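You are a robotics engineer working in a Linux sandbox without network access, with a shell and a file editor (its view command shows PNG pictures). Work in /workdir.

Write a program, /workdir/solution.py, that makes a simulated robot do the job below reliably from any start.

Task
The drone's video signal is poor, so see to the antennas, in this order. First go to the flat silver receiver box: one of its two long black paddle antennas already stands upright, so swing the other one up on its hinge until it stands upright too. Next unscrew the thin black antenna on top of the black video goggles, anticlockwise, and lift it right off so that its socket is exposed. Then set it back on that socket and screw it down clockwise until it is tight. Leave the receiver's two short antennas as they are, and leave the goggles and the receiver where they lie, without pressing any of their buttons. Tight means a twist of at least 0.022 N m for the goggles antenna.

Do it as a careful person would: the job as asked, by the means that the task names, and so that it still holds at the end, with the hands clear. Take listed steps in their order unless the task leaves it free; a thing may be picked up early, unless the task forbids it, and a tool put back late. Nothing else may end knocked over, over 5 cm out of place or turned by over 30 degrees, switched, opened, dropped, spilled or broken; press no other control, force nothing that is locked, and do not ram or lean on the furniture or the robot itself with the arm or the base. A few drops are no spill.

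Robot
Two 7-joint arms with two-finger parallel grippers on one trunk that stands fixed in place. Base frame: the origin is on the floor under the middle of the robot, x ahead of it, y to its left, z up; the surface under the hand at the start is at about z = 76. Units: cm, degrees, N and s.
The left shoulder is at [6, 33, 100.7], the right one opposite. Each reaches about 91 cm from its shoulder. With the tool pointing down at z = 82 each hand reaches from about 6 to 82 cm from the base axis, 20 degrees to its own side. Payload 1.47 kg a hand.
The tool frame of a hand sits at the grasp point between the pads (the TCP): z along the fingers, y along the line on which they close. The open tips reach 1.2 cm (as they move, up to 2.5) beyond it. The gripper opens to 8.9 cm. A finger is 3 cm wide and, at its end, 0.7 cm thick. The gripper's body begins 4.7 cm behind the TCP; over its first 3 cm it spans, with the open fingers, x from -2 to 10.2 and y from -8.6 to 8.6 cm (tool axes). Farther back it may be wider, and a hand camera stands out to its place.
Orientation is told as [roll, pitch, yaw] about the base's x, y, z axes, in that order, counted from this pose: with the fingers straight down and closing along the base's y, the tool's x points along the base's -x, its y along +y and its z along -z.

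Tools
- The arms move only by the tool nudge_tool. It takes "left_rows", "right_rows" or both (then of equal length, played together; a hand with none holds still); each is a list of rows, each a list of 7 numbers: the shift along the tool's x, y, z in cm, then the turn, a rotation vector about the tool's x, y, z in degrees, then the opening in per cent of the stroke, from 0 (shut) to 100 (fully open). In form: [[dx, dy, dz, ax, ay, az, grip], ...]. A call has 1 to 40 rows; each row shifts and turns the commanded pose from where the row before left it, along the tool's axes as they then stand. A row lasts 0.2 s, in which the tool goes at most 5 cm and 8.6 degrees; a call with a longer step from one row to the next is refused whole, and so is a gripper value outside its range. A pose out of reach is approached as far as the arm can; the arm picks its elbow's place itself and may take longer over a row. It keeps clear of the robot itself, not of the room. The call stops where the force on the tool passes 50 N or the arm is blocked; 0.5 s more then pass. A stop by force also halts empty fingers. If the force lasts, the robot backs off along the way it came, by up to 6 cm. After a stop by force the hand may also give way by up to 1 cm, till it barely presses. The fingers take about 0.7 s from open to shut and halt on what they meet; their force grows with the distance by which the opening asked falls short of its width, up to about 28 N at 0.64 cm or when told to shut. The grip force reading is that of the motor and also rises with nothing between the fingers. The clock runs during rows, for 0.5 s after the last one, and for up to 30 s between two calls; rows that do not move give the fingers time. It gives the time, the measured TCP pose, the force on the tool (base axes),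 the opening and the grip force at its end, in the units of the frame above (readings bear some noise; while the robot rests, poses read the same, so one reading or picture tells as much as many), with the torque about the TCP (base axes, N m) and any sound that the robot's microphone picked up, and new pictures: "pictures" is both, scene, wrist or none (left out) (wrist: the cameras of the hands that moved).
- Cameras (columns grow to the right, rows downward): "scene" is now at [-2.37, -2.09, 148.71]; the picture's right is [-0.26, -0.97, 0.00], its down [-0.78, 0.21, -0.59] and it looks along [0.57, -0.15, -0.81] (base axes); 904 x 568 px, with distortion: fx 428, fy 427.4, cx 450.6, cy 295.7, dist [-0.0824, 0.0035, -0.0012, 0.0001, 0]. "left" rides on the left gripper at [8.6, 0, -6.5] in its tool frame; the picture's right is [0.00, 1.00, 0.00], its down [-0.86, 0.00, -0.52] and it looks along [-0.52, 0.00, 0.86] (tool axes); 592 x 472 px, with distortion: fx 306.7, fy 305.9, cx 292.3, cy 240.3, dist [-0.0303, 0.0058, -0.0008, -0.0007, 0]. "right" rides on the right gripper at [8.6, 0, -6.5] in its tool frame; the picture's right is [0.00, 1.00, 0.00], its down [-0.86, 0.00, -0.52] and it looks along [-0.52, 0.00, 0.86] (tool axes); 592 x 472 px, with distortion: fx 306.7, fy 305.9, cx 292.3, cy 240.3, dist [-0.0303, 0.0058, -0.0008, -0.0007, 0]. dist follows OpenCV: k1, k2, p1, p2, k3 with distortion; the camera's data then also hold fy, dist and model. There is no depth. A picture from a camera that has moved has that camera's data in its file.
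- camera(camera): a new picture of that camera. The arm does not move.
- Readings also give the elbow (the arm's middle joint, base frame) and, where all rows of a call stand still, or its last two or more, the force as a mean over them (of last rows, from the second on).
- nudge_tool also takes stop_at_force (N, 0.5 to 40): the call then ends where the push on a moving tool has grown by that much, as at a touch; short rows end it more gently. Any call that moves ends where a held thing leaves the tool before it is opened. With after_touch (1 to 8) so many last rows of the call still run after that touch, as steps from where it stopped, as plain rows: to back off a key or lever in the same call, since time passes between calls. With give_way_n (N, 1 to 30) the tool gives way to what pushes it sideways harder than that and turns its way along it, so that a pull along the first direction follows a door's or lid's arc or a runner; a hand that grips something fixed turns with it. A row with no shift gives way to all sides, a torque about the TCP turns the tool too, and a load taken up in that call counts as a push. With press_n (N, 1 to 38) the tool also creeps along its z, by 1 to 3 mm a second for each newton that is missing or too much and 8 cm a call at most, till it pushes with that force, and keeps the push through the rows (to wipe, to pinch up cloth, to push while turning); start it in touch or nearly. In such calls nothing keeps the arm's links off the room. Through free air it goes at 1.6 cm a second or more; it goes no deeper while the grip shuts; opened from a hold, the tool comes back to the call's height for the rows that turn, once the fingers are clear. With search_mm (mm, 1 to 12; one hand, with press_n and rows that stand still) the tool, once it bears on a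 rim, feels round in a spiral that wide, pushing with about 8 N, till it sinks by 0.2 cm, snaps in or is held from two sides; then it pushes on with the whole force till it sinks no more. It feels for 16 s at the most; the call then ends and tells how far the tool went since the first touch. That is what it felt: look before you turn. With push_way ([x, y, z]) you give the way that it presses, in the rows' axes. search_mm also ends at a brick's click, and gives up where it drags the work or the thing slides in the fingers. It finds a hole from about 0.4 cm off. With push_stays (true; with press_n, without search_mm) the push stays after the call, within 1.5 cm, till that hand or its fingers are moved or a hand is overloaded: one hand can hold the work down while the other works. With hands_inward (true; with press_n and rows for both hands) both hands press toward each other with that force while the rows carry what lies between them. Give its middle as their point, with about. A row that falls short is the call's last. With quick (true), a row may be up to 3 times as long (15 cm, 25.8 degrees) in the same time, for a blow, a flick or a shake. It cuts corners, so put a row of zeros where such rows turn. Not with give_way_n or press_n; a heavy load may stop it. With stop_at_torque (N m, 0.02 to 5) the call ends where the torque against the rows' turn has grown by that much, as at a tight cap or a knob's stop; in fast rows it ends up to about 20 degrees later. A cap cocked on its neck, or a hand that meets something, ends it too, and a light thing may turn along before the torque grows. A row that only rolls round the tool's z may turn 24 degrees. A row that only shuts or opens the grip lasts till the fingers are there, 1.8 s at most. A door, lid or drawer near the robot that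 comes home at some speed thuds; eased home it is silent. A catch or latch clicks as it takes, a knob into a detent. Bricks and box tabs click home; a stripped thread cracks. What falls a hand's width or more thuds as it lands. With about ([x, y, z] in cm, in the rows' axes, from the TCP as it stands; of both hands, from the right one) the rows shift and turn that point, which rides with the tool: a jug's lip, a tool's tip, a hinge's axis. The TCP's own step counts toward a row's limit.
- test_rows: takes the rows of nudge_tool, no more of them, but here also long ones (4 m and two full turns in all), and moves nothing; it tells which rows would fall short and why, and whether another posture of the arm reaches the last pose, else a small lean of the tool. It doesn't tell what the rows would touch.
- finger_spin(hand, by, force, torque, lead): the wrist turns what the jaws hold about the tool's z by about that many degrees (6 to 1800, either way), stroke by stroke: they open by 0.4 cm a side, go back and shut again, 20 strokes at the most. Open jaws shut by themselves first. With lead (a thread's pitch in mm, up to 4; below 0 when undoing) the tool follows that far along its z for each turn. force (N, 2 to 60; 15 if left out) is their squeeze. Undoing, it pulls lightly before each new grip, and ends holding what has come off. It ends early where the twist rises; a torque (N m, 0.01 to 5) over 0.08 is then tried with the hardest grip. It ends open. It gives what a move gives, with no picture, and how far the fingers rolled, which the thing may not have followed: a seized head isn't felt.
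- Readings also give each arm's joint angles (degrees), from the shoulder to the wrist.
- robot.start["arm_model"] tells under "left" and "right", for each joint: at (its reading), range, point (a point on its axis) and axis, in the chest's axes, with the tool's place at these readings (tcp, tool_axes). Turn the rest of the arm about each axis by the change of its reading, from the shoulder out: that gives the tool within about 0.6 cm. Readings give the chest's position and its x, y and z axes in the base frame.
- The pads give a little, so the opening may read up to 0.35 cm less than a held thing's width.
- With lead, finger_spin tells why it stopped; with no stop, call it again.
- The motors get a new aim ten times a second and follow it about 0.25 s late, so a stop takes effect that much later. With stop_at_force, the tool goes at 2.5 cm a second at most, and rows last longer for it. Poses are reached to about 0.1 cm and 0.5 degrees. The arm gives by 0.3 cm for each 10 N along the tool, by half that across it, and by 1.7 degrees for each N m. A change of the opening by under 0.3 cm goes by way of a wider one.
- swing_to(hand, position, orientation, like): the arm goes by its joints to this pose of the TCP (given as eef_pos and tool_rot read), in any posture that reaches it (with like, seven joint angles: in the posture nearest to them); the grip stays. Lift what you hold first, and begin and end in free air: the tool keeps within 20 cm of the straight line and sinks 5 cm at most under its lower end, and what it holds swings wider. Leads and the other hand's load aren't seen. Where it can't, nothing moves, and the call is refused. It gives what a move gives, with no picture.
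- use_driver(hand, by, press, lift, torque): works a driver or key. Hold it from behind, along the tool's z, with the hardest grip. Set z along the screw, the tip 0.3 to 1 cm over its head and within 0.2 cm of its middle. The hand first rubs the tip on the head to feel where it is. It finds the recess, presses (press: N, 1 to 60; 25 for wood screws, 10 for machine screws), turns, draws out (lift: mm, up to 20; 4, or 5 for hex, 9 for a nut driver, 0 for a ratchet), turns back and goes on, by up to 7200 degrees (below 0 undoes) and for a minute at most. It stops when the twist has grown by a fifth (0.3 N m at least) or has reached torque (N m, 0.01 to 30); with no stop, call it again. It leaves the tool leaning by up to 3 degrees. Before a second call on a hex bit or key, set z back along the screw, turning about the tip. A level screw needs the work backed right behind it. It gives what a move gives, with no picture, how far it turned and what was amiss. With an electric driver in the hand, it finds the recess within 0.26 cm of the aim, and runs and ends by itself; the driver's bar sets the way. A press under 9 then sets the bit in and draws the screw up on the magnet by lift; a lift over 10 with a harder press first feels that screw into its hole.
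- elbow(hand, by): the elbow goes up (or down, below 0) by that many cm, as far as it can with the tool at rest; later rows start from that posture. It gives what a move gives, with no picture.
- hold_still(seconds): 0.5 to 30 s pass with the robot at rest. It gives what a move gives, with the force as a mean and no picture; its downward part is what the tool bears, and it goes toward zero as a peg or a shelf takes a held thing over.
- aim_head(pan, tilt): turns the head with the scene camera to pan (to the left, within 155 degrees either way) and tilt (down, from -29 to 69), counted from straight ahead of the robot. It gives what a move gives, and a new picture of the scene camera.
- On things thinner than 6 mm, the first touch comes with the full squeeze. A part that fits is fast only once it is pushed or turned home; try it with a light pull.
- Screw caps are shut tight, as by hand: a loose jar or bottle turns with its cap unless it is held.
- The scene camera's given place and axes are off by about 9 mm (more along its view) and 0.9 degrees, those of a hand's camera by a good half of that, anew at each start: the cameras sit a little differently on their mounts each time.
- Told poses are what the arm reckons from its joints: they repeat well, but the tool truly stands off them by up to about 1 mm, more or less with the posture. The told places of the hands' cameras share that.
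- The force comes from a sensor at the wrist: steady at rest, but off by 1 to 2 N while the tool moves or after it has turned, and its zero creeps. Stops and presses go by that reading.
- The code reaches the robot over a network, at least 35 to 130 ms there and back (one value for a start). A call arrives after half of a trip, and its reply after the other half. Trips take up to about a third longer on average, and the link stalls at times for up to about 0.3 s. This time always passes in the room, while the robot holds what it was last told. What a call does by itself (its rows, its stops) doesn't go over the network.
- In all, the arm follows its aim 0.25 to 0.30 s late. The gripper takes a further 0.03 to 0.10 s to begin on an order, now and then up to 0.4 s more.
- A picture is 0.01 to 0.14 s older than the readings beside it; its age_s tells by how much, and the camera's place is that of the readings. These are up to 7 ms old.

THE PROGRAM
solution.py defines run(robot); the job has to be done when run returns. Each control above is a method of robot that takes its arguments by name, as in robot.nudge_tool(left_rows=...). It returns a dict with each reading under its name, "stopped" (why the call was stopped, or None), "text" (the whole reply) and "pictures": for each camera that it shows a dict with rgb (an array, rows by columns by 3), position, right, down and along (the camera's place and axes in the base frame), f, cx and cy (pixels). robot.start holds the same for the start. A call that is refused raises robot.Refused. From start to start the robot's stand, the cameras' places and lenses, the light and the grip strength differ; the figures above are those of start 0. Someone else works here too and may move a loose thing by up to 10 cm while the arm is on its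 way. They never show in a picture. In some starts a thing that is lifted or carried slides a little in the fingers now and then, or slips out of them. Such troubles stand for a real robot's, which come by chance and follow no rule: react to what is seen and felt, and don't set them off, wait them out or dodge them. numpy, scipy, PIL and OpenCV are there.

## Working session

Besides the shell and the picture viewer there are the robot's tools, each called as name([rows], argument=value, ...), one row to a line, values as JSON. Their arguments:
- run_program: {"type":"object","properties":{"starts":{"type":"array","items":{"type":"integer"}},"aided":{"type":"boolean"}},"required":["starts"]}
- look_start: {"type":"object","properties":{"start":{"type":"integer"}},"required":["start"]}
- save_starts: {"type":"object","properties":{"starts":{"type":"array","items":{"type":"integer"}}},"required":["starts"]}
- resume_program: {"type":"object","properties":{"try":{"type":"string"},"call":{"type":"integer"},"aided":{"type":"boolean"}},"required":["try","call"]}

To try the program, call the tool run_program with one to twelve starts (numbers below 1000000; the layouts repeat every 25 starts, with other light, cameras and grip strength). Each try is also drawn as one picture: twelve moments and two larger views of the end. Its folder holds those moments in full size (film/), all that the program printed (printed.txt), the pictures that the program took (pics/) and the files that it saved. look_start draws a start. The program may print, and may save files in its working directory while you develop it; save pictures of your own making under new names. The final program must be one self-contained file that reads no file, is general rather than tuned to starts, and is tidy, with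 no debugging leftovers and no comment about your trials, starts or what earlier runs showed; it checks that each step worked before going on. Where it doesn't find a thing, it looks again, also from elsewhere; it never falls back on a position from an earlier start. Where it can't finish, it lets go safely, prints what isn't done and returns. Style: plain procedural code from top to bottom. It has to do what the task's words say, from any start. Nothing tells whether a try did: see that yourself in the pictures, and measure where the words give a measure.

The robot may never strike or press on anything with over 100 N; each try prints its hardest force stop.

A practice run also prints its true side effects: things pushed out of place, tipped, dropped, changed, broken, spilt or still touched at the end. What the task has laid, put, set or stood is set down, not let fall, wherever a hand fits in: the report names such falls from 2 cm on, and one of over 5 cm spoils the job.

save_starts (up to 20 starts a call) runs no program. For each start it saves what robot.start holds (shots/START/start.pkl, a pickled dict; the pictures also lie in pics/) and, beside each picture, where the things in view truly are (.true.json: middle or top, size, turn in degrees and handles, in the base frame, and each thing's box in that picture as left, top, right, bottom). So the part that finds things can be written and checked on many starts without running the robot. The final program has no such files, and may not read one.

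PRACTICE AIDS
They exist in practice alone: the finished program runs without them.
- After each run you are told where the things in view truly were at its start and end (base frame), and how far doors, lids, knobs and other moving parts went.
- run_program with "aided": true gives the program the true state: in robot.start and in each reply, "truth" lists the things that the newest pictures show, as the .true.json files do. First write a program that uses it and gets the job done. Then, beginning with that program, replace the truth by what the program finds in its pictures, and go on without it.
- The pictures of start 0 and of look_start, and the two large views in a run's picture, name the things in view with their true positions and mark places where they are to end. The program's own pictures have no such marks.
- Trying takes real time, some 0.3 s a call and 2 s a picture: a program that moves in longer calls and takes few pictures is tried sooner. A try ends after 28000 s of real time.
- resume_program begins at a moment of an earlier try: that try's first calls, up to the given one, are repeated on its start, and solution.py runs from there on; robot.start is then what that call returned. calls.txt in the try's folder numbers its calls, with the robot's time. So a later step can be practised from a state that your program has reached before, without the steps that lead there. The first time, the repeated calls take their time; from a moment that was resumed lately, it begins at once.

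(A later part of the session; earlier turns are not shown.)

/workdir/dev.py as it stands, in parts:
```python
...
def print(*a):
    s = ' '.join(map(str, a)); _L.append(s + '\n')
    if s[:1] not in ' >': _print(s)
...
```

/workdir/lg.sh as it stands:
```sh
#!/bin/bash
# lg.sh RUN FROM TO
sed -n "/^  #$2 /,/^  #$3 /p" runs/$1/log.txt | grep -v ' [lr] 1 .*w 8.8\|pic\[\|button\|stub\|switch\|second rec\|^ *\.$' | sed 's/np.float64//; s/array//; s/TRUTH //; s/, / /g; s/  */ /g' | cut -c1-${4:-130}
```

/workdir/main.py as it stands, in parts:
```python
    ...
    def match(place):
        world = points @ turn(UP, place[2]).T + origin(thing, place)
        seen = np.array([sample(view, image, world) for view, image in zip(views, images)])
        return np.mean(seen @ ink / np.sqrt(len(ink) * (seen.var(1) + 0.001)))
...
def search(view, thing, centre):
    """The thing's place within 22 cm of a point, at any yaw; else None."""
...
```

run_program(starts=[14,15,16,17,18,19,20,21], aided=true)

```text
start 14: the program ran to its end; ended at 358 s after 250 calls; force stops 0; side effects: none; picture: runs/016_start14/film.png
truly, at the start (base frame, cm): first receiver paddle antenna middle [63.6, 26.1, 78.7], turned to 13.7 degrees (shut 14.0, open 90.0); video goggles middle [48.1, -32.3, 80.3], turned -79.0 degrees; goggles antenna middle [54.1, -26.6, 88.5], turned -79.0 degrees; goggles search button middle [53.4, -25.5, 84.3], slid to -0.0 (shut 0.0, open 0.1); goggles channel up button middle [54.4, -30.0, 84.2], slid to -0.0 (shut 0.0, open 0.1); goggles menu button middle [54.9, -32.2, 84.2], slid to -0.0 (shut 0.0, open 0.1); front right motor middle [68.7, -27.3, 97.0], turned to -0.0 degrees (shut 0.0, open 360.0); front left motor middle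 [68.7, 18.7, 97.0], turned to -0.0 degrees (shut 0.0, open 360.0); goggles band down button middle [55.3, -34.2, 84.2], slid to -0.0 (shut 0.0, open 0.1); first goggles side strap middle [34.6, -26.2, 77.7], its own corners [[40.1, -25.1, 79.5], [38.8, -25.2, 81.6], [30.7, -31.9, 76.3], [33.1, -31.9, 76.3]], 59% lying open; goggles top strap middle [37.6, -34.0, 80.2], its own corners [[39.8, -34.6, 84.3], [39.7, -32.2, 84.3], [34.7, -33.6, 76.3], [35.2, -35.9, 76.3]], 61% lying open; goggles channel down button middle [55.6, -35.7, 84.2], slid to -0.0 (shut 0.0, open 0.1); camera power button middle [68.1, -7.7, 90.6], slid to -0.0 (shut 0.0, open 0.1); camera record button middle [65.9, -2.3, 90.6], slid to -0.0 (shut 0.0, open 0.1); second receiver paddle antenna middle [62.7, 17.0, 83.9], turned to 90.0 degrees (shut 13.0, open 90.0); action camera middle [68.1, -4.3, 90.1], turned -90.0 degrees
truly, at the end (base frame, cm): first receiver paddle antenna middle [61.4, 19.7, 83.7], turned to 89.4 degrees (shut 14.0, open 90.0); video goggles middle [48.1, -32.3, 80.3], turned -81.0 degrees; goggles antenna middle [53.2, -26.6, 88.5], turned 44.0 degrees; goggles top strap middle [37.7, -33.7, 80.1], its own corners [[39.7, -34.4, 84.3], [39.7, -32.0, 84.3], [34.8, -33.3, 76.3], [35.4, -35.6, 76.3]], 60% lying open; goggles search button middle [53.5, -25.6, 84.3], slid to -0.0 (shut 0.0, open 0.1); first goggles side strap middle [34.7, -26.1, 77.7], its own corners [[40.3, -24.9, 79.5], [39.0, -24.9, 81.6], [30.7, -31.8, 76.3], [33.1, -31.8, 76.3]], 60% lying open; goggles head pad middle [32.8, -34.7, 76.3], turned -84.0 degrees; front right motor middle [68.7, -27.3, 97.0], turned to -0.0 degrees (shut 0.0, open 360.0); second goggles side strap middle [37.6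, -42.2, 77.4], its own corners [[41.7, -42.5, 81.5], [43.1, -41.6, 79.8], [33.8, -37.5, 76.3], [31.5, -38.1, 76.3]], 78% lying open; front left motor middle [68.7, 18.7, 97.0], turned to -0.0 degrees (shut 0.0, open 360.0); second receiver paddle antenna middle [62.7, 16.5, 83.9], turned to 90.0 degrees (shut 13.0, open 90.0); first receiver stub antenna middle [56.7, 21.4, 77.2], turned to -0.0 degrees (shut 0.0, open 90.0); video receiver middle [55.9, 15.3, 77.0], turned -67.0 degrees; transmitter power button middle [68.2, -23.3, 81.7], slid to -0.0 (shut 0.0, open 0.1); transmitter bind button middle [68.6, -22.0, 81.7], slid to -0.0 (shut 0.0, open 0.1); transmitter beeper button middle [69.0, -20.7, 81.7], slid to -0.0 (shut 0.0, open 0.1)
truly, parts that move: first receiver paddle antenna turns from 14 (shut) to 90 (open) degrees: 13.7 at the start, 13.7 to 89.4 on the way, 89.4 at the end; goggles search button slides from 0 (shut) to 1 (open) mm: -0 at the start, -0 to -0 on the way, -0 at the end; goggles channel up button slides from 0 (shut) to 1 (open) mm: -0 at the start, -0 to -0 on the way, -0 at the end; goggles menu button slides from 0 (shut) to 1 (open) mm: -0 at the start, -0 to -0 on the way, -0 at the end; front right motor turns from 0 (shut) to 360 (open) degrees: -0 at the start, -0 to -0 on the way, -0 at the end; front left motor turns from 0 (shut) to 360 (open) degrees: -0 at the start, -0 to -0 on the way, -0 at the end; goggles band down button slides from 0 (shut) to 1 (open) mm: -0 at the start, -0 to -0 on the way, -0 at the end; goggles channel down button slides from 0 (shut) to 1 (open) mm: -0 at the start, -0 to -0 on the way, -0 at the end
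The antenna is tight at 0.051 N m.

start 15: the program ran to its end; ended at 346 s after 228 calls; force stops 0; side effects: none; picture: runs/016_start15/film.png
truly, at the start (base frame, cm): first receiver paddle antenna middle [68.6, 26.1, 78.7], turned to 13.7 degrees (shut 14.0, open 90.0); video goggles middle [53.1, -32.3, 80.3], turned -79.0 degrees; goggles antenna middle [59.1, -26.6, 88.5], turned -79.0 degrees; goggles search button middle [58.4, -25.5, 84.3], slid to -0.0 (shut 0.0, open 0.1); first goggles side strap middle [39.6, -26.2, 77.7], its own corners [[45.1, -25.1, 79.5], [43.8, -25.2, 81.6], [35.7, -31.9, 76.3], [38.1, -31.9, 76.3]], 59% lying open; goggles top strap middle [42.6, -34.0, 80.2], its own corners [[44.8, -34.6, 84.3], [44.7, -32.2, 84.3], [39.7, -33.6, 76.3], [40.2, -35.9, 76.3]], 61% lying open; goggles band down button middle [60.3, -34.2, 84.2], slid to -0.0 (shut 0.0, open 0.1); camera record button middle [70.9, -2.3, 90.6], slid to -0.0 (shut 0.0, open 0.1); camera power button middle [73.1, -7.7, 90.6], slid to -0.0 (shut 0.0, open 0.1); goggles channel down button middle [60.6, -35.7, 84.2], slid to -0.0 (shut 0.0, open 0.1); action camera middle [73.1, -4.3, 90.1], turned -90.0 degrees; goggles head pad middle [37.7, -34.9, 76.3], turned -87.0 degrees; transmitter power button middle [73.2, -23.3, 81.7], slid to -0.0 (shut 0.0, open 0.1); transmitter bind button middle [73.6, -22.0, 81.7], slid to -0.0 (shut 0.0, open 0.1); transmitter beeper button middle [74.0, -20.7, 81.7], slid to -0.0 (shut 0.0, open 0.1); transmitter calibrate button middle [74.4, -19.3, 81.7], slid to -0.0 (shut 0.0, open 0.1)
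truly, at the end (base frame, cm): first receiver paddle antenna middle [66.4, 19.7, 83.7], turned to 89.2 degrees (shut 14.0, open 90.0); video goggles middle [52.8, -32.3, 80.3], turned -78.0 degrees; goggles top strap middle [42.7, -34.0, 80.0], its own corners [[44.5, -34.8, 84.3], [44.4, -32.4, 84.3], [39.7, -33.6, 76.3], [40.2, -35.9, 76.3]], 57% lying open; goggles antenna middle [58.6, -27.1, 88.5], turned -137.0 degrees; first goggles side strap middle [39.4, -26.2, 77.7], its own corners [[44.7, -25.3, 79.5], [43.4, -25.4, 81.5], [35.7, -31.9, 76.3], [38.1, -31.9, 76.3]], 63% lying open; goggles head pad middle [37.7, -34.9, 76.3], turned -87.0 degrees; second goggles side strap middle [42.4, -42.2, 77.3], its own corners [[47.0, -42.8, 81.4], [48.4, -41.8, 79.7], [38.5, -37.7, 76.3], [36.2, -38.2, 76.3]], 76% lying open; front right motor middle [73.7, -27.3, 97.0], turned to -0.0 degrees (shut 0.0, open 360.0); front left motor middle [73.7, 18.7, 97.0], turned to -0.0 degrees (shut 0.0, open 360.0); first receiver stub antenna middle [61.7, 21.5, 77.2], turned to -0.0 degrees (shut 0.0, open 90.0); second receiver paddle antenna middle [67.7, 16.6, 83.9], turned to 90.0 degrees (shut 13.0, open 90.0); video receiver middle [60.9, 15.3, 77.0], turned -67.0 degrees; transmitter power button middle [73.2, -23.3, 81.7], slid to -0.0 (shut 0.0, open 0.1)
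truly, parts that move: first receiver paddle antenna turns from 14 (shut) to 90 (open) degrees: 13.7 at the start, 13.7 to 89.2 on the way, 89.2 at the end; goggles search button slides from 0 (shut) to 1 (open) mm: -0 at the start, -0 to -0 on the way, -0 at the end; goggles band down button slides from 0 (shut) to 1 (open) mm: -0 at the start, -0 to -0 on the way, -0 at the end; camera record button slides from 0 (shut) to 1 (open) mm: -0 at the start, -0 to -0 on the way, -0 at the end; camera power button slides from 0 (shut) to 1 (open) mm: -0 at the start, -0 to -0 on the way, -0 at the end; goggles channel down button slides from 0 (shut) to 1 (open) mm: -0 at the start, -0 to -0 on the way, -0 at the end; transmitter power button slides from 0 (shut) to 1 (open) mm: -0 at the start, -0 to -0 on the way, -0 at the end; transmitter bind button slides from 0 (shut) to 1 (open) mm: -0 at the start, -0 to -0 on the way, -0 at the end
The antenna is tight at 0.035 N m.

start 16: the program ran to its end; ended at 357 s after 247 calls; force stops 0; side effects: none; picture: runs/016_start16/film.png
truly, at the start (base frame, cm): first receiver paddle antenna middle [63.6, 31.1, 78.7], turned to 13.7 degrees (shut 14.0, open 90.0); video goggles middle [48.1, -27.3, 80.3], turned -79.0 degrees; goggles antenna middle [54.1, -21.6, 88.5], turned -79.0 degrees; goggles search button middle [53.4, -20.5, 84.3], slid to -0.0 (shut 0.0, open 0.1); front left motor middle [68.7, 23.7, 97.0], turned to -0.0 degrees (shut 0.0, open 360.0); goggles power button middle [54.1, -23.8, 84.2], slid to -0.0 (shut 0.0, open 0.1); second receiver paddle antenna middle [62.7, 22.0, 83.9], turned to 90.0 degrees (shut 13.0, open 90.0); first receiver stub antenna middle [56.7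, 26.8, 77.2], turned to -0.0 degrees (shut 0.0, open 90.0); goggles channel up button middle [54.4, -25.0, 84.2], slid to -0.0 (shut 0.0, open 0.1); video receiver middle [56.0, 20.6, 77.0], turned -66.0 degrees; front right motor middle [68.7, -22.3, 97.0], turned to -0.0 degrees (shut 0.0, open 360.0); goggles band up button middle [54.7, -26.1, 84.2], slid to -0.0 (shut 0.0, open 0.1); camera power button middle [68.1, -2.7, 90.6], slid to -0.0 (shut 0.0, open 0.1); goggles menu button middle [54.9, -27.2, 84.2], slid to -0.0 (shut 0.0, open 0.1); camera record button middle [65.9, 2.7, 90.6], slid to -0.0 (shut 0.0, open 0.1); action camera middle [68.1, 0.7, 90.1], turned -90.0 degrees
truly, at the end (base frame, cm): first receiver paddle antenna middle [61.4, 24.6, 83.7], turned to 88.8 degrees (shut 14.0, open 90.0); video goggles middle [48.2, -27.1, 80.3], turned -78.0 degrees; goggles antenna middle [53.1, -21.3, 88.5], turned 47.0 degrees; goggles top strap middle [37.7, -28.9, 80.2], its own corners [[39.9, -29.6, 84.3], [39.8, -27.2, 84.3], [34.7, -28.4, 76.3], [35.3, -30.8, 76.3]], 62% lying open; goggles menu button middle [54.9, -27.1, 84.2], slid to -0.0 (shut 0.0, open 0.1); goggles band up button middle [54.7, -25.9, 84.2], slid to -0.0 (shut 0.0, open 0.1); goggles channel up button middle [54.4, -24.8, 84.2], slid to -0.0 (shut 0.0, open 0.1); goggles power button middle [54.1, -23.7, 84.2], slid to -0.0 (shut 0.0, open 0.1); goggles search button middle [53.3, -20.3, 84.3], slid to -0.0 (shut 0.0, open 0.1); second goggles side strap middle [37.6, -37.1, 77.4], its own corners [[42.3, -37.6, 81.5], [43.6, -36.6, 79.8], [33.7, -32.6, 76.3], [31.4, -33.2, 76.3]], 75% lying open; first goggles side strap middle [34.6, -21.2, 77.7], its own corners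 [[40.1, -20.1, 79.5], [38.8, -20.1, 81.6], [30.7, -26.9, 76.3], [33.1, -26.8, 76.3]], 61% lying open; goggles head pad middle [32.8, -29.8, 76.3], turned -85.0 degrees; front left motor middle [68.7, 23.7, 97.0], turned to -0.0 degrees (shut 0.0, open 360.0); front right motor middle [68.7, -22.3, 97.0], turned to -0.0 degrees (shut 0.0, open 360.0); second receiver paddle antenna middle [62.7, 21.4, 83.9], turned to 90.0 degrees (shut 13.0, open 90.0); first receiver stub antenna middle [56.7, 26.3, 77.2], turned to -0.0 degrees (shut 0.0, open 90.0)
truly, parts that move: first receiver paddle antenna turns from 14 (shut) to 90 (open) degrees: 13.7 at the start, 13.7 to 88.8 on the way, 88.8 at the end; goggles search button slides from 0 (shut) to 1 (open) mm: -0 at the start, -0 to -0 on the way, -0 at the end; front left motor turns from 0 (shut) to 360 (open) degrees: -0 at the start, -0 to -0 on the way, -0 at the end; goggles power button slides from 0 (shut) to 1 (open) mm: -0 at the start, -0 to -0 on the way, -0 at the end; second receiver paddle antenna turns from 13 (shut) to 90 (open) degrees: 90 at the start, 90 to 90 on the way, 90 at the end; first receiver stub antenna turns from 0 (shut) to 90 (open) degrees: -0 at the start, -0 to -0 on the way, -0 at the end; goggles channel up button slides from 0 (shut) to 1 (open) mm: -0 at the start, -0 to -0 on the way, -0 at the end; front right motor turns from 0 (shut) to 360 (open) degrees: -0 at the start, -0 to -0 on the way, -0 at the end
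The antenna is tight at 0.047 N m.

start 17: the program ran to its end; ended at 488 s after 354 calls; force stops 0; side effects: none; picture: runs/016_start17/film.png
truly, at the start (base frame, cm): first receiver paddle antenna middle [63.6, 26.1, 78.7], turned to 13.7 degrees (shut 14.0, open 90.0); video goggles middle [48.1, -32.3, 80.3], turned -79.0 degrees; goggles antenna middle [54.1, -26.6, 88.5], turned -79.0 degrees; goggles search button middle [53.4, -25.5, 84.3], slid to -0.0 (shut 0.0, open 0.1); goggles power button middle [54.1, -28.8, 84.2], slid to -0.0 (shut 0.0, open 0.1); goggles channel up button middle [54.4, -30.0, 84.2], slid to -0.0 (shut 0.0, open 0.1); goggles band up button middle [54.7, -31.1, 84.2], slid to -0.0 (shut 0.0, open 0.1); goggles menu button middle [54.9, -32.2, 84.2], slid to -0.0 (shut 0.0, open 0.1); front right motor middle [68.7, -27.3, 97.0], turned to -0.0 degrees (shut 0.0, open 360.0); goggles band down button middle [55.3, -34.2, 84.2], slid to -0.0 (shut 0.0, open 0.1); first goggles side strap middle [34.6, -26.2, 77.7], its own corners [[40.1, -25.1, 79.5], [38.8, -25.2, 81.6], [30.7, -31.9, 76.3], [33.1, -31.9, 76.3]], 59% lying open; camera power button middle [68.1, -7.7, 90.6], slid to -0.0 (shut 0.0, open 0.1); goggles top strap middle [37.6, -34.0, 80.2], its own corners [[39.8, -34.6, 84.3], [39.7, -32.2, 84.3], [34.7, -33.6, 76.3], [35.2, -35.9, 76.3]], 61% lying open; goggles channel down button middle [55.6, -35.7, 84.2], slid to -0.0 (shut 0.0, open 0.1); camera record button middle [65.9, -2.3, 90.6], slid to -0.0 (shut 0.0, open 0.1); action camera middle [68.1, -4.3, 90.1], turned -90.0 degrees
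truly, at the end (base frame, cm): first receiver paddle antenna middle [61.5, 19.7, 83.7], turned to 88.9 degrees (shut 14.0, open 90.0); video goggles middle [48.0, -30.9, 80.3], turned -92.0 degrees; goggles antenna middle [54.9, -27.3, 88.5], turned -146.0 degrees; goggles top strap middle [38.3, -31.3, 80.2], its own corners [[39.3, -31.3, 84.3], [39.8, -29.0, 84.3], [35.4, -31.8, 76.3], [36.6, -33.9, 76.3]], 59% lying open; goggles channel up button middle [54.6, -30.1, 84.2], slid to -0.0 (shut 0.0, open 0.1); goggles power button middle [54.6, -29.0, 84.2], slid to -0.0 (shut 0.0, open 0.1); goggles band up button middle [54.6, -31.3, 84.2], slid to -0.0 (shut 0.0, open 0.1); goggles search button middle [54.6, -25.5, 84.3], slid to -0.0 (shut 0.0, open 0.1); first goggles side strap middle [35.4, -25.7, 78.1], its own corners [[41.8, -22.2, 79.5], [40.5, -21.9, 81.6], [31.1, -31.4, 76.3], [33.4, -30.7, 76.3]], 56% lying open; goggles head pad middle [33.9, -33.7, 76.3], turned -69.0 degrees; front right motor middle [68.7, -27.3, 97.0], turned to -0.0 degrees (shut 0.0, open 360.0); second goggles side strap middle [38.3, -41.1, 77.4], its own corners [[39.7, -39.7, 81.5], [41.3, -39.1, 79.8], [35.6, -36.1, 76.3], [33.5, -37.3, 76.3]], 79% lying open; front left motor middle [68.7, 18.7, 97.0], turned to -0.0 degrees (shut 0.0, open 360.0); second receiver paddle antenna middle [62.7, 16.5, 83.9], turned to 90.0 degrees (shut 13.0, open 90.0); first receiver stub antenna middle [56.8, 21.4, 77.2], turned to -0.0 degrees (shut 0.0, open 90.0); video receiver middle [55.9, 15.3, 77.0], turned -68.0 degrees
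truly, parts that move: first receiver paddle antenna turns from 14 (shut) to 90 (open) degrees: 13.7 at the start, 13.7 to 88.9 on the way, 88.9 at the end; goggles search button slides from 0 (shut) to 1 (open) mm: -0 at the start, -0 to -0 on the way, -0 at the end; goggles power button slides from 0 (shut) to 1 (open) mm: -0 at the start, -0 to -0 on the way, -0 at the end; goggles channel up button slides from 0 (shut) to 1 (open) mm: -0 at the start, -0 to -0 on the way, -0 at the end; goggles band up button slides from 0 (shut) to 1 (open) mm: -0 at the start, -0 to -0 on the way, -0 at the end; goggles menu button slides from 0 (shut) to 1 (open) mm: -0 at the start, -0 to -0 on the way, -0 at the end; front right motor turns from 0 (shut) to 360 (open) degrees: -0 at the start, -0 to -0 on the way, -0 at the end; goggles band down button slides from 0 (shut) to 1 (open) mm: -0 at the start, -0 to -0 on the way, -0 at the end
The antenna is tight at 0.040 N m.

start 18: the program ran to its end; ended at 395 s after 260 calls; force stops 0; side effects: none; picture: runs/016_start18/film.png
truly, at the start (base frame, cm): first receiver paddle antenna middle [68.6, 26.1, 78.7], turned to 13.7 degrees (shut 14.0, open 90.0); video goggles middle [53.1, -32.3, 80.3], turned -79.0 degrees; goggles antenna middle [59.1, -26.6, 88.5], turned -79.0 degrees; goggles search button middle [58.4, -25.5, 84.3], slid to -0.0 (shut 0.0, open 0.1); front left motor middle [73.7, 18.7, 97.0], turned to -0.0 degrees (shut 0.0, open 360.0); first goggles side strap middle [39.6, -26.2, 77.7], its own corners [[45.1, -25.1, 79.5], [43.8, -25.2, 81.6], [35.7, -31.9, 76.3], [38.1, -31.9, 76.3]], 59% lying open; second receiver paddle antenna middle [67.7, 17.0, 83.9],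 turned to 90.0 degrees (shut 13.0, open 90.0); video receiver middle [61.0, 15.6, 77.0], turned -66.0 degrees; goggles band up button middle [59.7, -31.1, 84.2], slid to -0.0 (shut 0.0, open 0.1); goggles top strap middle [42.6, -34.0, 80.2], its own corners [[44.8, -34.6, 84.3], [44.7, -32.2, 84.3], [39.7, -33.6, 76.3], [40.2, -35.9, 76.3]], 61% lying open; first receiver stub antenna middle [61.7, 21.8, 77.2], turned to -0.0 degrees (shut 0.0, open 90.0); goggles band down button middle [60.3, -34.2, 84.2], slid to -0.0 (shut 0.0, open 0.1); goggles channel down button middle [60.6, -35.7, 84.2], slid to -0.0 (shut 0.0, open 0.1); camera record button middle [70.9, -2.3, 90.6], slid to -0.0 (shut 0.0, open 0.1); second receiver stub antenna middle [66.2, 12.1, 77.2], turned to -0.0 degrees (shut 0.0, open 90.0); front right motor middle [73.7, -27.3, 97.0], turned to -0.0 degrees (shut 0.0, open 360.0)
truly, at the end (base frame, cm): first receiver paddle antenna middle [66.4, 19.7, 83.7], turned to 89.2 degrees (shut 14.0, open 90.0); video goggles middle [53.1, -32.0, 80.3], turned -75.0 degrees; goggles antenna middle [57.7, -25.8, 88.5], turned 44.0 degrees; goggles top strap middle [42.7, -34.2, 80.1], its own corners [[45.0, -34.9, 84.3], [44.7, -32.6, 84.3], [39.7, -33.6, 76.3], [40.2, -35.9, 76.3]], 60% lying open; first goggles side strap middle [39.4, -26.3, 77.7], its own corners [[44.6, -25.5, 79.5], [43.4, -25.6, 81.6], [35.7, -31.9, 76.3], [38.1, -31.9, 76.3]], 64% lying open; goggles head pad middle [37.7, -34.9, 76.3], turned -87.0 degrees; second goggles side strap middle [42.6, -42.0, 77.4], its own corners [[47.8, -42.9, 81.5], [49.1, -41.8, 79.8], [38.5, -37.7, 76.3], [36.2, -38.2, 76.3]], 75% lying open; front right motor middle [73.7, -27.3,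 97.0], turned to -0.0 degrees (shut 0.0, open 360.0); front left motor middle [73.7, 18.7, 97.0], turned to -0.0 degrees (shut 0.0, open 360.0); first receiver stub antenna middle [61.7, 21.4, 77.2], turned to -0.0 degrees (shut 0.0, open 90.0); second receiver paddle antenna middle [67.7, 16.5, 83.9], turned to 90.0 degrees (shut 13.0, open 90.0); video receiver middle [60.9, 15.3, 77.0], turned -67.0 degrees; transmitter power button middle [73.2, -23.3, 81.7], slid to -0.0 (shut 0.0, open 0.1)
truly, parts that move: first receiver paddle antenna turns from 14 (shut) to 90 (open) degrees: 13.7 at the start, 13.7 to 89.2 on the way, 89.2 at the end; goggles search button slides from 0 (shut) to 1 (open) mm: -0 at the start, -0 to -0 on the way, -0 at the end; front left motor turns from 0 (shut) to 360 (open) degrees: -0 at the start, -0 to -0 on the way, -0 at the end; second receiver paddle antenna turns from 13 (shut) to 90 (open) degrees: 90 at the start, 90 to 90 on the way, 90 at the end; goggles band up button slides from 0 (shut) to 1 (open) mm: -0 at the start, -0 to -0 on the way, -0 at the end; first receiver stub antenna turns from 0 (shut) to 90 (open) degrees: -0 at the start, -0 to -0 on the way, -0 at the end; goggles band down button slides from 0 (shut) to 1 (open) mm: -0 at the start, -0 to -0 on the way, -0 at the end; goggles channel down button slides from 0 (shut) to 1 (open) mm: -0 at the start, -0 to -0 on the way, -0 at the end
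The antenna is tight at 0.040 N m.

start 19: the program ran to its end; ended at 352 s after 247 calls; force stops 0; side effects: none; picture: runs/016_start19/film.png
truly, at the start (base frame, cm): first receiver paddle antenna middle [63.6, 31.1, 78.7], turned to 13.7 degrees (shut 14.0, open 90.0); video goggles middle [48.1, -27.3, 80.3], turned -79.0 degrees; goggles antenna middle [54.1, -21.6, 88.5], turned -79.0 degrees; goggles search button middle [53.4, -20.5, 84.3], slid to -0.0 (shut 0.0, open 0.1); goggles power button middle [54.1, -23.8, 84.2], slid to -0.0 (shut 0.0, open 0.1); goggles channel up button middle [54.4, -25.0, 84.2], slid to -0.0 (shut 0.0, open 0.1); goggles band up button middle [54.7, -26.1, 84.2], slid to -0.0 (shut 0.0, open 0.1); goggles menu button middle [54.9, -27.2, 84.2], slid to -0.0 (shut 0.0, open 0.1); front right motor middle [68.7, -22.3, 97.0], turned to -0.0 degrees (shut 0.0, open 360.0); goggles band down button middle [55.3, -29.2, 84.2], slid to -0.0 (shut 0.0, open 0.1); goggles channel down button middle [55.6, -30.7, 84.2], slid to -0.0 (shut 0.0, open 0.1); transmitter power button middle [68.2, -18.3, 81.7], slid to -0.0 (shut 0.0, open 0.1); transmitter bind button middle [68.6, -17.0, 81.7], slid to -0.0 (shut 0.0, open 0.1); transmitter beeper button middle [69.0, -15.7, 81.7], slid to -0.0 (shut 0.0, open 0.1); transmitter calibrate button middle [69.4, -14.3, 81.7], slid to -0.0 (shut 0.0, open 0.1); pitch stick middle [71.7, -23.7, 83.0], turned to 0.0 degrees (shut 0.0, open 25.0)
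truly, at the end (base frame, cm): first receiver paddle antenna middle [61.4, 24.6, 83.7], turned to 88.5 degrees (shut 14.0, open 90.0); video goggles middle [48.2, -27.1, 80.3], turned -79.0 degrees; goggles antenna middle [53.2, -21.2, 88.5], turned 46.0 degrees; goggles top strap middle [37.7, -28.8, 80.2], its own corners [[39.9, -29.5, 84.3], [39.8, -27.1, 84.3], [34.7, -28.5, 76.3], [35.3, -30.8, 76.3]], 62% lying open; goggles menu button middle [55.0, -27.0, 84.2], slid to -0.0 (shut 0.0, open 0.1); goggles band up button middle [54.8, -25.9, 84.2], slid to -0.0 (shut 0.0, open 0.1); goggles channel up button middle [54.5, -24.8, 84.2], slid to -0.0 (shut 0.0, open 0.1); goggles power button middle [54.2, -23.6, 84.2], slid to -0.0 (shut 0.0, open 0.1); goggles search button middle [53.4, -20.3, 84.3], slid to -0.0 (shut 0.0, open 0.1); second goggles side strap middle [37.6, -37.0, 77.4], its own corners [[42.3, -37.6, 81.4], [43.7, -36.6, 79.8], [33.6, -32.6, 76.3], [31.3, -33.2, 76.3]], 74% lying open; first goggles side strap middle [34.7, -21.2, 77.7], its own corners [[40.2, -20.0, 79.5], [38.9, -20.0, 81.6], [30.7, -26.9, 76.3], [33.1, -26.9, 76.3]], 61% lying open; goggles head pad middle [32.7, -29.8, 76.3], turned -85.0 degrees; front left motor middle [68.7, 23.7, 97.0], turned to -0.0 degrees (shut 0.0, open 360.0); front right motor middle [68.7, -22.3, 97.0], turned to -0.0 degrees (shut 0.0, open 360.0); second receiver paddle antenna middle [62.7, 21.3, 83.9], turned to 90.0 degrees (shut 13.0, open 90.0); first receiver stub antenna middle [56.8, 26.2, 77.2], turned to -0.0 degrees (shut 0.0, open 90.0)
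truly, parts that move: first receiver paddle antenna turns from 14 (shut) to 90 (open) degrees: 13.7 at the start, 13.7 to 88.6 on the way, 88.5 at the end; goggles search button slides from 0 (shut) to 1 (open) mm: -0 at the start, -0 to -0 on the way, -0 at the end; goggles power button slides from 0 (shut) to 1 (open) mm: -0 at the start, -0 to -0 on the way, -0 at the end; goggles channel up button slides from 0 (shut) to 1 (open) mm: -0 at the start, -0 to -0 on the way, -0 at the end; goggles band up button slides from 0 (shut) to 1 (open) mm: -0 at the start, -0 to -0 on the way, -0 at the end; goggles menu button slides from 0 (shut) to 1 (open) mm: -0 at the start, -0 to -0 on the way, -0 at the end; front right motor turns from 0 (shut) to 360 (open) degrees: -0 at the start, -0 to -0 on the way, -0 at the end; goggles band down button slides from 0 (shut) to 1 (open) mm: -0 at the start, -0 to -0 on the way, -0 at the end
The antenna is tight at 0.038 N m.

start 20: the program ran to its end; ended at 351 s after 246 calls; force stops 0; side effects: none; picture: runs/016_start20/film.png
truly, at the start (base frame, cm): first receiver paddle antenna middle [63.6, 26.1, 78.7], turned to 13.7 degrees (shut 14.0, open 90.0); video goggles middle [48.1, -32.3, 80.3], turned -79.0 degrees; goggles antenna middle [54.1, -26.6, 88.5], turned -79.0 degrees; goggles search button middle [53.4, -25.5, 84.3], slid to -0.0 (shut 0.0, open 0.1); goggles power button middle [54.1, -28.8, 84.2], slid to -0.0 (shut 0.0, open 0.1); goggles channel up button middle [54.4, -30.0, 84.2], slid to -0.0 (shut 0.0, open 0.1); goggles band up button middle [54.7, -31.1, 84.2], slid to -0.0 (shut 0.0, open 0.1); front right motor middle [68.7, -27.3, 97.0], turned to -0.0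 degrees (shut 0.0, open 360.0); camera power button middle [68.1, -7.7, 90.6], slid to -0.0 (shut 0.0, open 0.1); goggles menu button middle [54.9, -32.2, 84.2], slid to -0.0 (shut 0.0, open 0.1); camera record button middle [65.9, -2.3, 90.6], slid to -0.0 (shut 0.0, open 0.1); action camera middle [68.1, -4.3, 90.1], turned -90.0 degrees; goggles band down button middle [55.3, -34.2, 84.2], slid to -0.0 (shut 0.0, open 0.1); first goggles side strap middle [34.6, -26.2, 77.7], its own corners [[40.1, -25.1, 79.5], [38.8, -25.2, 81.6], [30.7, -31.9, 76.3], [33.1, -31.9, 76.3]], 59% lying open; goggles channel down button middle [55.6, -35.7, 84.2], slid to -0.0 (shut 0.0, open 0.1); goggles top strap middle [37.6, -34.0, 80.2], its own corners [[39.8, -34.6, 84.3], [39.7, -32.2, 84.3], [34.7, -33.6, 76.3], [35.2, -35.9, 76.3]], 61% lying open
truly, at the end (base frame, cm): first receiver paddle antenna middle [61.4, 19.6, 83.7], turned to 89.2 degrees (shut 14.0, open 90.0); video goggles middle [48.3, -32.0, 80.3], turned -75.0 degrees; goggles antenna middle [52.9, -25.8, 88.5], turned 45.0 degrees; goggles top strap middle [37.7, -34.2, 80.2], its own corners [[40.2, -34.9, 84.3], [39.9, -32.6, 84.3], [34.7, -33.6, 76.3], [35.2, -35.9, 76.3]], 64% lying open; goggles search button middle [53.0, -24.8, 84.3], slid to -0.0 (shut 0.0, open 0.1); goggles power button middle [54.0, -28.1, 84.2], slid to -0.0 (shut 0.0, open 0.1); first goggles side strap middle [34.5, -26.3, 77.7], its own corners [[39.8, -25.5, 79.5], [38.5, -25.6, 81.6], [30.7, -31.9, 76.3], [33.1, -31.9, 76.3]], 61% lying open; goggles head pad middle [32.7, -34.9, 76.3], turned -87.0 degrees; front right motor middle [68.7, -27.3, 97.0], turned to -0.0 degrees (shut 0.0, open 360.0); second goggles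 side strap middle [37.7, -41.9, 77.4], its own corners [[43.1, -42.9, 81.4], [44.4, -41.8, 79.8], [33.5, -37.7, 76.3], [31.2, -38.2, 76.3]], 76% lying open; front left motor middle [68.7, 18.7, 97.0], turned to -0.0 degrees (shut 0.0, open 360.0); second receiver paddle antenna middle [62.7, 16.5, 83.9], turned to 90.0 degrees (shut 13.0, open 90.0); first receiver stub antenna middle [56.7, 21.4, 77.2], turned to -0.0 degrees (shut 0.0, open 90.0); video receiver middle [55.9, 15.2, 77.0], turned -67.0 degrees; transmitter power button middle [68.2, -23.3, 81.7], slid to -0.0 (shut 0.0, open 0.1); transmitter bind button middle [68.6, -22.0, 81.7], slid to -0.0 (shut 0.0, open 0.1)
truly, parts that move: first receiver paddle antenna turns from 14 (shut) to 90 (open) degrees: 13.7 at the start, 13.7 to 89.2 on the way, 89.2 at the end; goggles search button slides from 0 (shut) to 1 (open) mm: -0 at the start, -0 to -0 on the way, -0 at the end; goggles power button slides from 0 (shut) to 1 (open) mm: -0 at the start, -0 to -0 on the way, -0 at the end; goggles channel up button slides from 0 (shut) to 1 (open) mm: -0 at the start, -0 to -0 on the way, -0 at the end; goggles band up button slides from 0 (shut) to 1 (open) mm: -0 at the start, -0 to -0 on the way, -0 at the end; front right motor turns from 0 (shut) to 360 (open) degrees: -0 at the start, -0 to -0 on the way, -0 at the end; camera power button slides from 0 (shut) to 1 (open) mm: -0 at the start, -0 to -0 on the way, -0 at the end; goggles menu button slides from 0 (shut) to 1 (open) mm: -0 at the start, -0 to -0 on the way, -0 at the end
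The antenna is tight at 0.050 N m.

start 21: the program ran to its end; ended at 374 s after 262 calls; force stops 0; side effects: none; picture: runs/016_start21/film.png
truly, at the start (base frame, cm): first receiver paddle antenna middle [68.6, 26.1, 78.7], turned to 13.7 degrees (shut 14.0, open 90.0); video goggles middle [53.1, -32.3, 80.3], turned -79.0 degrees; goggles antenna middle [59.1, -26.6, 88.5], turned -79.0 degrees; goggles search button middle [58.4, -25.5, 84.3], slid to -0.0 (shut 0.0, open 0.1); first goggles side strap middle [39.6, -26.2, 77.7], its own corners [[45.1, -25.1, 79.5], [43.8, -25.2, 81.6], [35.7, -31.9, 76.3], [38.1, -31.9, 76.3]], 59% lying open; goggles top strap middle [42.6, -34.0, 80.2], its own corners [[44.8, -34.6, 84.3], [44.7, -32.2, 84.3], [39.7, -33.6, 76.3], [40.2, -35.9, 76.3]], 61% lying open; goggles band down button middle [60.3, -34.2, 84.2], slid to -0.0 (shut 0.0, open 0.1); goggles head pad middle [37.7, -34.9, 76.3], turned -87.0 degrees; front right motor middle [73.7, -27.3, 97.0], turned to -0.0 degrees (shut 0.0, open 360.0); camera power button middle [73.1, -7.7, 90.6], slid to -0.0 (shut 0.0, open 0.1); camera record button middle [70.9, -2.3, 90.6], slid to -0.0 (shut 0.0, open 0.1); second goggles side strap middle [42.4, -42.1, 77.4], its own corners [[47.1, -42.7, 81.5], [48.5, -41.7, 79.8], [38.5, -37.7, 76.3], [36.2, -38.2, 76.3]], 76% lying open; action camera middle [73.1, -4.3, 90.1], turned -90.0 degrees; transmitter power button middle [73.2, -23.3, 81.7], slid to -0.0 (shut 0.0, open 0.1); transmitter bind button middle [73.6, -22.0, 81.7], slid to -0.0 (shut 0.0, open 0.1); transmitter beeper button middle [74.0, -20.7, 81.7], slid to -0.0 (shut 0.0, open 0.1)
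truly, at the end (base frame, cm): first receiver paddle antenna middle [66.3, 19.8, 83.7], turned to 89.4 degrees (shut 14.0, open 90.0); video goggles middle [53.4, -31.9, 80.3], turned -79.0 degrees; goggles top strap middle [42.8, -33.7, 80.2], its own corners [[45.1, -34.3, 84.3], [45.0, -32.0, 84.3], [39.8, -33.3, 76.3], [40.4, -35.7, 76.3]], 64% lying open; goggles antenna middle [58.4, -26.0, 88.5], turned 41.0 degrees; first goggles side strap middle [39.7, -26.1, 77.7], its own corners [[45.3, -24.9, 79.5], [44.0, -24.9, 81.6], [35.7, -31.8, 76.3], [38.1, -31.8, 76.3]], 60% lying open; goggles head pad middle [37.8, -34.8, 76.3], turned -84.0 degrees; second goggles side strap middle [42.8, -42.0, 77.4], its own corners [[47.4, -42.4, 81.5], [48.8, -41.4, 79.8], [38.8, -37.5, 76.3], [36.5, -38.2, 76.3]], 75% lying open; front right motor middle [73.7, -27.3, 97.0], turned to -0.0 degrees (shut 0.0, open 360.0); front left motor middle [73.7, 18.7, 97.0], turned to -0.0 degrees (shut 0.0, open 360.0); first receiver stub antenna middle [61.7, 21.5, 77.2], turned to -0.0 degrees (shut 0.0, open 90.0); second receiver paddle antenna middle [67.7, 16.6, 83.9], turned to 90.0 degrees (shut 13.0, open 90.0); video receiver middle [60.9, 15.3, 77.0], turned -67.0 degrees; transmitter power button middle [73.2, -23.3, 81.7], slid to -0.0 (shut 0.0, open 0.1)
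truly, parts that move: first receiver paddle antenna turns from 14 (shut) to 90 (open) degrees: 13.7 at the start, 13.7 to 89.4 on the way, 89.4 at the end; goggles search button slides from 0 (shut) to 1 (open) mm: -0 at the start, -0 to -0 on the way, -0 at the end; goggles band down button slides from 0 (shut) to 1 (open) mm: -0 at the start, -0 to -0 on the way, -0 at the end; front right motor turns from 0 (shut) to 360 (open) degrees: -0 at the start, -0 to -0 on the way, -0 at the end; camera power button slides from 0 (shut) to 1 (open) mm: -0 at the start, -0 to -0 on the way, -0 at the end; camera record button slides from 0 (shut) to 1 (open) mm: -0 at the start, -0 to -0 on the way, -0 at the end; transmitter power button slides from 0 (shut) to 1 (open) mm: -0 at the start, -0 to -0 on the way, -0 at the end; transmitter bind button slides from 0 (shut) to 1 (open) mm: -0 at the start, -0 to -0 on the way, -0 at the end
The antenna is tight at 0.037 N m.
```

```bash
cd /workdir && cat > sm.py <<'EOF'
import re,sys
for run in sys.argv[1:]:
    L=open(f'runs/{run}/log.txt').read().split('\n')
    last=None;out=[];on=False;tw=[];g=''
    for l in L:
        if 'grasp_antenna' in l: on=True
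        m=re.match(r'\s+#(\d+) r (\d+) \[(.*?)\] \[(.*?)\] \[(.*?)\] (\S+) w (\S+)',l)
        if m:
            last=m
            if float(m[7])<2: tw.append(int(round(float(m[6])*100)))
        mg=re.search(r'TRUTH video goggles \[(.*?)\] (\S+) (\S+)',l)
        if mg: g=mg[2]+('' if mg[3]=='0' else 't'+mg[3])
        if not on: continue
        m2=re.search(r'TRUTH goggles antenna \[(.*?)\] (\S+) (\S+) \[(.*?)\]',l)
        if m2:
            z=float(last[3].split(',')[2]); f=float(m2[4].split(',')[0])
            out.append(f'#{last[1]} f{f}'+(f' d{z-f:.2f}' if float(last[7])<2 else '')+f' y{m2[2][:-2]}/{g}'+('' if m2[3]=='0' else f' TILT{m2[3]}'))
        if re.match('> (comes_off|unscrew|screw_down|set_on)',l): out.append(l[2:20].replace('comes_off ','off:').replace('False','F').replace('True','T').replace(' None',''))
        if 'socket_shows False' in l: out.append('NOGOLD')
        if l and l[0] not in ' >': out.append(l[:100])
    print('==',run,' | '.join(out),tw[-14:])
EOF
python3 sm.py 016_start{14,15,16,17,18,19,20,21}
```

```text
== 016_start14 off:F | #79 f84.6 y46/ | off:F | #90 f84.6 y-134/-80.0 | off:F | #103 f84.6 y45/-81.0 | #115 f85.8 d3.80 y-135/-80.0 | off:T | unscrew 486.0 | #118 f90.6 d3.78 y-135/-80.0 | set_on_socket | off:F | #149 f84.6 y26/-82.0 | off:F | #177 f84.6 y-154/-81.0 | The antenna is tight at 0.051 N m. | screw_down T [2, 1, 2, 0, 3, 2, 2, 3, 4, 4, 4, 3, 3, 9]
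== 016_start15 off:F | #91 f84.6 y48/-79.0 | off:F | #102 f84.6 y-132/-78.0 | off:F | #113 f84.6 y47/-78.0 | off:F | #124 f84.5 y-133/-77.0 TILT6 | #136 f85.8 d3.64 y44/-76.0 TILT2 | off:T | unscrew 667.0 | #139 f90.6 d3.68 y44/-76.0 TILT2 | set_on_socket | off:F | #170 f84.6 y-154/-77.0 | off:F | #198 f84.6 y26/-78.0 | The antenna is tight at 0.035 N m. | screw_down T [0, 0, 1, 0, 0, -1, 1, -1, 0, 2, 1, 3, 3, 10]
== 016_start16 off:F | #79 f84.6 y48/-79.0 | off:F | #90 f84.6 y-132/-79.0 | off:F | #101 f84.6 y47/-79.0 | #113 f85.8 d3.62 y-133/-79.0 | off:T | unscrew 489.0 | #116 f90.6 d3.66 y-133/-79.0 | set_on_socket | off:F | #147 f84.6 y27/-79.0 | off:F | #175 f84.6 y-154/-79.0 | The antenna is tight at 0.047 N m. | screw_down T [0, 1, 1, 2, 3, 1, 3, 3, 3, 3, 5, 4, 3, 12]
== 016_start17 off:F | #79 f84.6 y47/-80.0 | off:F | #90 f84.6 y-133/-80.0 | off:F | #101 f84.6 y47/-80.0 | #113 f85.8 d3.65 y-133/-81.0 | off:T | unscrew 488.0 | #116 f90.7 d3.58 y-133/-81.0 | set_on_socket | off:F | #147 f84.6 y26/-81.0 | off:F | #175 f84.6 y-153/-81.0 | off:F | #255 f84.6 y26/-82.0 | The antenna is tight at 0.040 N m. | screw_down T [1, 3, 1, 3, 3, 3, 4, 3, -1, 3, 8, 1, 3, 5]
== 016_start18 off:F | #91 f84.6 y48/-79.0 | off:F | #102 f84.6 y-132/-77.0 | off:F | #113 f84.6 y46/-76.0 | #125 f85.8 d3.65 y-134/-74.0 TILT1 | off:T | unscrew 489.0 | #128 f90.6 d3.66 y-134/-74.0 TILT1 | set_on_socket | off:F | #159 f84.6 y26/-76.0 | off:F | #187 f84.6 y-153/-75.0 | The antenna is tight at 0.040 N m. | screw_down T [0, 0, 2, 2, 2, 1, 2, 2, 3, 4, 4, 4, 3, 5]
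== 016_start19 off:F | #79 f84.6 y50/-78.0 | off:F | #90 f84.6 y-133/-78.0 | off:F | #101 f84.6 y47/-78.0 | #113 f85.8 d3.62 y-133/-78.0 | off:T | unscrew 490.0 | #116 f90.7 d3.54 y-133/-78.0 | set_on_socket | off:F | #147 f84.6 y27/-79.0 | off:F | #175 f84.6 y-155/-79.0 | The antenna is tight at 0.038 N m. | screw_down T [2, 0, 1, 2, 2, 2, 2, 3, 3, 3, 3, 3, 3, 11]
== 016_start20 off:F | #76 f84.6 y49/-78.0 | off:F | #87 f84.6 y-132/-77.0 | off:F | #98 f84.6 y46/-76.0 | #110 f85.9 d3.54 y-134/-75.0 | off:T | unscrew 489.0 | #113 f90.6 d3.65 y-134/-75.0 | set_on_socket | off:F | #144 f84.6 y27/-75.0 | off:F | #172 f84.6 y-153/-75.0 | The antenna is tight at 0.050 N m. | screw_down T [1, 2, 2, 1, 2, 2, 1, 3, 3, 3, 4, 3, 4, 11]
== 016_start21 off:F | #91 f84.6 y50/-78.0 | off:F | #102 f84.6 y-131/-78.0 | off:F | #113 f84.6 y47/-77.0 | #125 f85.8 d3.67 y-134/-76.0 | off:T | unscrew 489.0 | #128 f90.1 d4.18 y-136/-76.0 TILT4 | set_on_socket | off:F | #160 f84.6 y24/-78.0 | off:F | #188 f84.6 y-156/-79.0 | The antenna is tight at 0.037 N m. | screw_down T [0, 1, 2, 2, 2, 1, 3, 2, 3, 3, 4, 0, 3, 11]
```

```bash
cd /workdir && ./lg.sh 016_start15 114 128 100; python3 - <<'EOF'
import re
for run,a,b in (('016_start17',176,360),):
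    o=[]
    for l in open(f'/workdir/runs/{run}/log.txt'):
        m=re.match(r'\s+#(\d+) r (\d+) \[(.*?)\] \[(.*?)\] \[(.*?)\] (\S+) w (\S+)',l)
        if m and a<=int(m[1])<=b: o.append(f"{float(m[4].split(',')[2])%360-360:.0f}:{round(float(m[6])*100)}"+('o' if float(m[7])>2 else ''))
    print(' '.join(o))
EOF
./lg.sh 016_start17 236 260 100
```

```text
 video goggles [53.1 -32.1 80.3] -78.0 0 [75.8 84.8]
 goggles antenna [57.9 -26.2 88.6] 47.0 0 [84.6 92.5]
> climb (([ 58.39 -26.53 12. ]) (0.8959422748130458))
 #116 r 5 [58.35 -26.58 88.32] [0.1 -0.2 150.1] [0.4 0.2 -0.5] -0.03 w 1.08 
 #117 r 24 [58.35 -26.57 88.33] [0.1 -0.1 -29.9] [-0.1 0.7 2.4] 0.03 w 1.08 
 #118 r 3 [58.35 -26.57 88.33] [0.0 -0.2 -30.0] [0.4 0.2 3.0] 0.02 w 1.08 
 #119 r 1 [58.26 -26.55 88.54] [0.0 -0.1 -30.0] [0.0 0.8 0.6] 0.01 w 1.08 
 #120 r 3 [58.28 -26.55 88.56] [0.0 -0.1 -30.0] [0.1 0.8 0.5] 0.03 w 1.08 
 #121 r 2 [58.28 -26.54 88.31] [0.0 -0.1 -30.0] [-0.1 -0.1 0.6] 0.0 w 1.08 
> comes_off False
 #122 r 5 [58.27 -26.55 88.3] [0.0 -0.1 -30.0] [-0.2 0.1 0.2] 0.0 w 8.87 
 #123 r 12 [58.27 -26.59 88.28] [-0.2 -0.2 150.1] [0.6 -0.3 -0.5] -0.02 w 8.87 
 video goggles [53.0 -32.2 80.3] -77.0 0 [75.8 84.8]
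 goggles antenna [59.1 -26.8 88.5] -133.0 6 [84.5 92.6]
> climb (([ 58.24 -26.5 12.62]) (0.869338839146035))
 #127 r 5 [58.21 -26.56 88.24] [-0.2 -0.2 150.3] [0.8 -0.6 -0.5] -0.04 w 1.08 
 #128 r 24 [58.19 -26.52 88.25] [0.1 0.0 -30.1] [0.5 0.8 1.0] 0.04 w 1.08 
-50:-6o -50:-6 -60:2 -70:2 -80:1 -90:1 -100:0 -102:1 -104:1 -106:2 -108:0 -110:0 -112:1 -114:1 -116:0 -118:0 -120:0 -122:1 -124:0 -126:0 -128:0 -130:1 -132:0 -134:0 -136:0 -138:0 -140:0 -142:0 -144:1 -146:0 -148:-1 -150:0 -152:0 -154:1 -156:0 -158:0 -160:0 -162:0 -164:0 -166:0 -168:1 -170:-1 -172:0 -174:1 -176:0 -178:1 -180:0 -182:0 -184:0 -186:1 -188:1 -190:1 -192:0 -194:0 -196:0 -198:0 -200:1 -202:0 -204:1 -206:0 -208:0 -210:0 -212:0 -214:0 -216:0 -218:1 -220:0 -222:0 -224:0 -226:1 -228:-1 -230:1 -230:0 -230:-1 -230:0 -230:0 -230:0o -50:-6o -50:-6o -50:-6o -50:-5 -52:0 -54:0 -56:1 -58:0 -60:-1 -62:1 -64:0 -66:0 -68:0 -70:0 -72:1 -74:0 -76:1 -78:1 -80:1 -82:1 -84:1 -86:0 -88:1 -90:0 -92:1 -94:2 -96:1 -98:1 -100:0 -102:0 -104:0 -106:0 -108:0 -110:1 -112:0 -114:0 -116:1 -118:-1 -121:0 -122:0 -124:0 -126:0 -128:0 -130:1 -132:0 -134:0 -137:0 -138:1 -141:1 -142:0 -144:0 -146:0 -148:1 -151:0 -152:-1 -155:0 -156:1 -158:0 -160:0 -163:0 -164:0 -166:1 -169:1 -170:0 -172:0 -175:1 -176:0 -178:0 -180:0 -183:1 -185:0 -186:0 -189:1 -191:0 -193:2 -194:2 -196:1 -199:1 -201:3 -203:1 -205:3 -206:3 -209:3 -210:4 -213:3 -215:-1 -216:3 -219:8 -221:1 -222:3 -224:5 -225:0o -225:-1o -225:0o -225:0o -225:1o -225:0o -225:0o
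 #236 r 3 [54.44 -26.8 88.57] [-0.1 0.2 154.0] [0.1 0.2 -0.1] 0.0 w 1.08 
 #237 r 3 [54.44 -26.8 88.57] [-0.1 0.2 151.7] [0.2 0.2 0.1] 0.0 w 1.08 
 #238 r 3 [54.44 -26.8 88.57] [-0.2 0.2 150.0] [0.0 0.2 0.1] 0.0 w 1.08 
 #239 r 2 [54.44 -26.8 88.57] [-0.2 0.2 147.8] [-0.3 0.1 0.3] 0.0 w 1.08 
 #240 r 3 [54.44 -26.8 88.57] [-0.1 0.2 145.9] [-0.1 0.0 0.0] 0.0 w 1.08 
 #241 r 3 [54.44 -26.79 88.57] [-0.2 0.2 143.9] [0.1 -0.2 0.4] 0.0 w 1.08 
 #242 r 3 [54.44 -26.79 88.57] [-0.2 0.2 142.0] [0.4 0.1 0.1] 0.01 w 1.08 
 #243 r 3 [54.44 -26.79 88.57] [-0.1 0.2 139.7] [0.4 -0.1 -0.3] 0.0 w 1.08 
 #244 r 3 [54.44 -26.79 88.57] [-0.1 0.2 138.1] [0.1 -0.3 0.0] 0.0 w 1.08 
 #245 r 3 [54.44 -26.79 88.57] [-0.2 0.2 136.0] [0.1 -0.4 0.3] 0.0 w 1.08 
 #246 r 3 [54.44 -26.79 88.56] [-0.2 0.2 134.0] [0.2 0.2 0.1] 0.01 w 1.08 
 #247 r 3 [54.44 -26.79 88.56] [-0.2 0.2 131.7] [0.0 -0.2 0.1] -0.01 w 1.08 
 #248 r 2 [54.44 -26.79 88.56] [-0.2 0.2 130.0] [0.3 0.1 0.2] 0.01 w 1.08 
 #249 r 3 [54.44 -26.79 88.56] [-0.2 0.2 130.0] [0.1 0.1 0.1] 0.0 w 1.08 
 #250 r 1 [54.42 -26.82 88.72] [-0.2 0.2 130.0] [0.0 -0.3 -2.8] -0.01 w 1.08 
 #251 r 3 [54.46 -26.81 88.76] [-0.3 0.2 130.0] [-0.3 -0.4 -2.8] 0.0 w 1.08 
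 #252 r 2 [54.43 -26.83 88.56] [-0.1 0.1 130.0] [0.6 0.6 0.9] 0.0 w 1.08 
> comes_off False
 #253 r 5 [54.4 -26.85 88.53] [0.0 0.1 130.0] [-0.1 -0.2 0.3] 0.0 w 8.84 
 #254 r 12 [54.43 -26.87 88.54] [0.2 -0.1 -50.2] [1.3 -1.8 -0.9] -0.06 w 8.84 
 video goggles [48.7 -32.0 80.3] -82.0 0 [75.8 84.8]
 goggles antenna [54.1 -26.3 88.5] 26.0 0 [84.6 92.4]
> climb (([ 54.39 -26.84 8.02]) (0.9458167238121638))
 #258 r 5 [54.43 -26.89 88.52] [0.1 -0.1 -50.2] [1.9 -0.9 -0.7] -0.05 w 1.08 
 #259 r 2 [54.43 -26.89 88.51] [0.1 -0.1 -51.9] [0.4 0.3 0.0] 0.0 w 1.08 
 #260 r 2 [54.43 -26.89 88.51] [0.1 -0.1 -54.1] [0.4 0.0 -0.1] 0.0 w 1.08 
```

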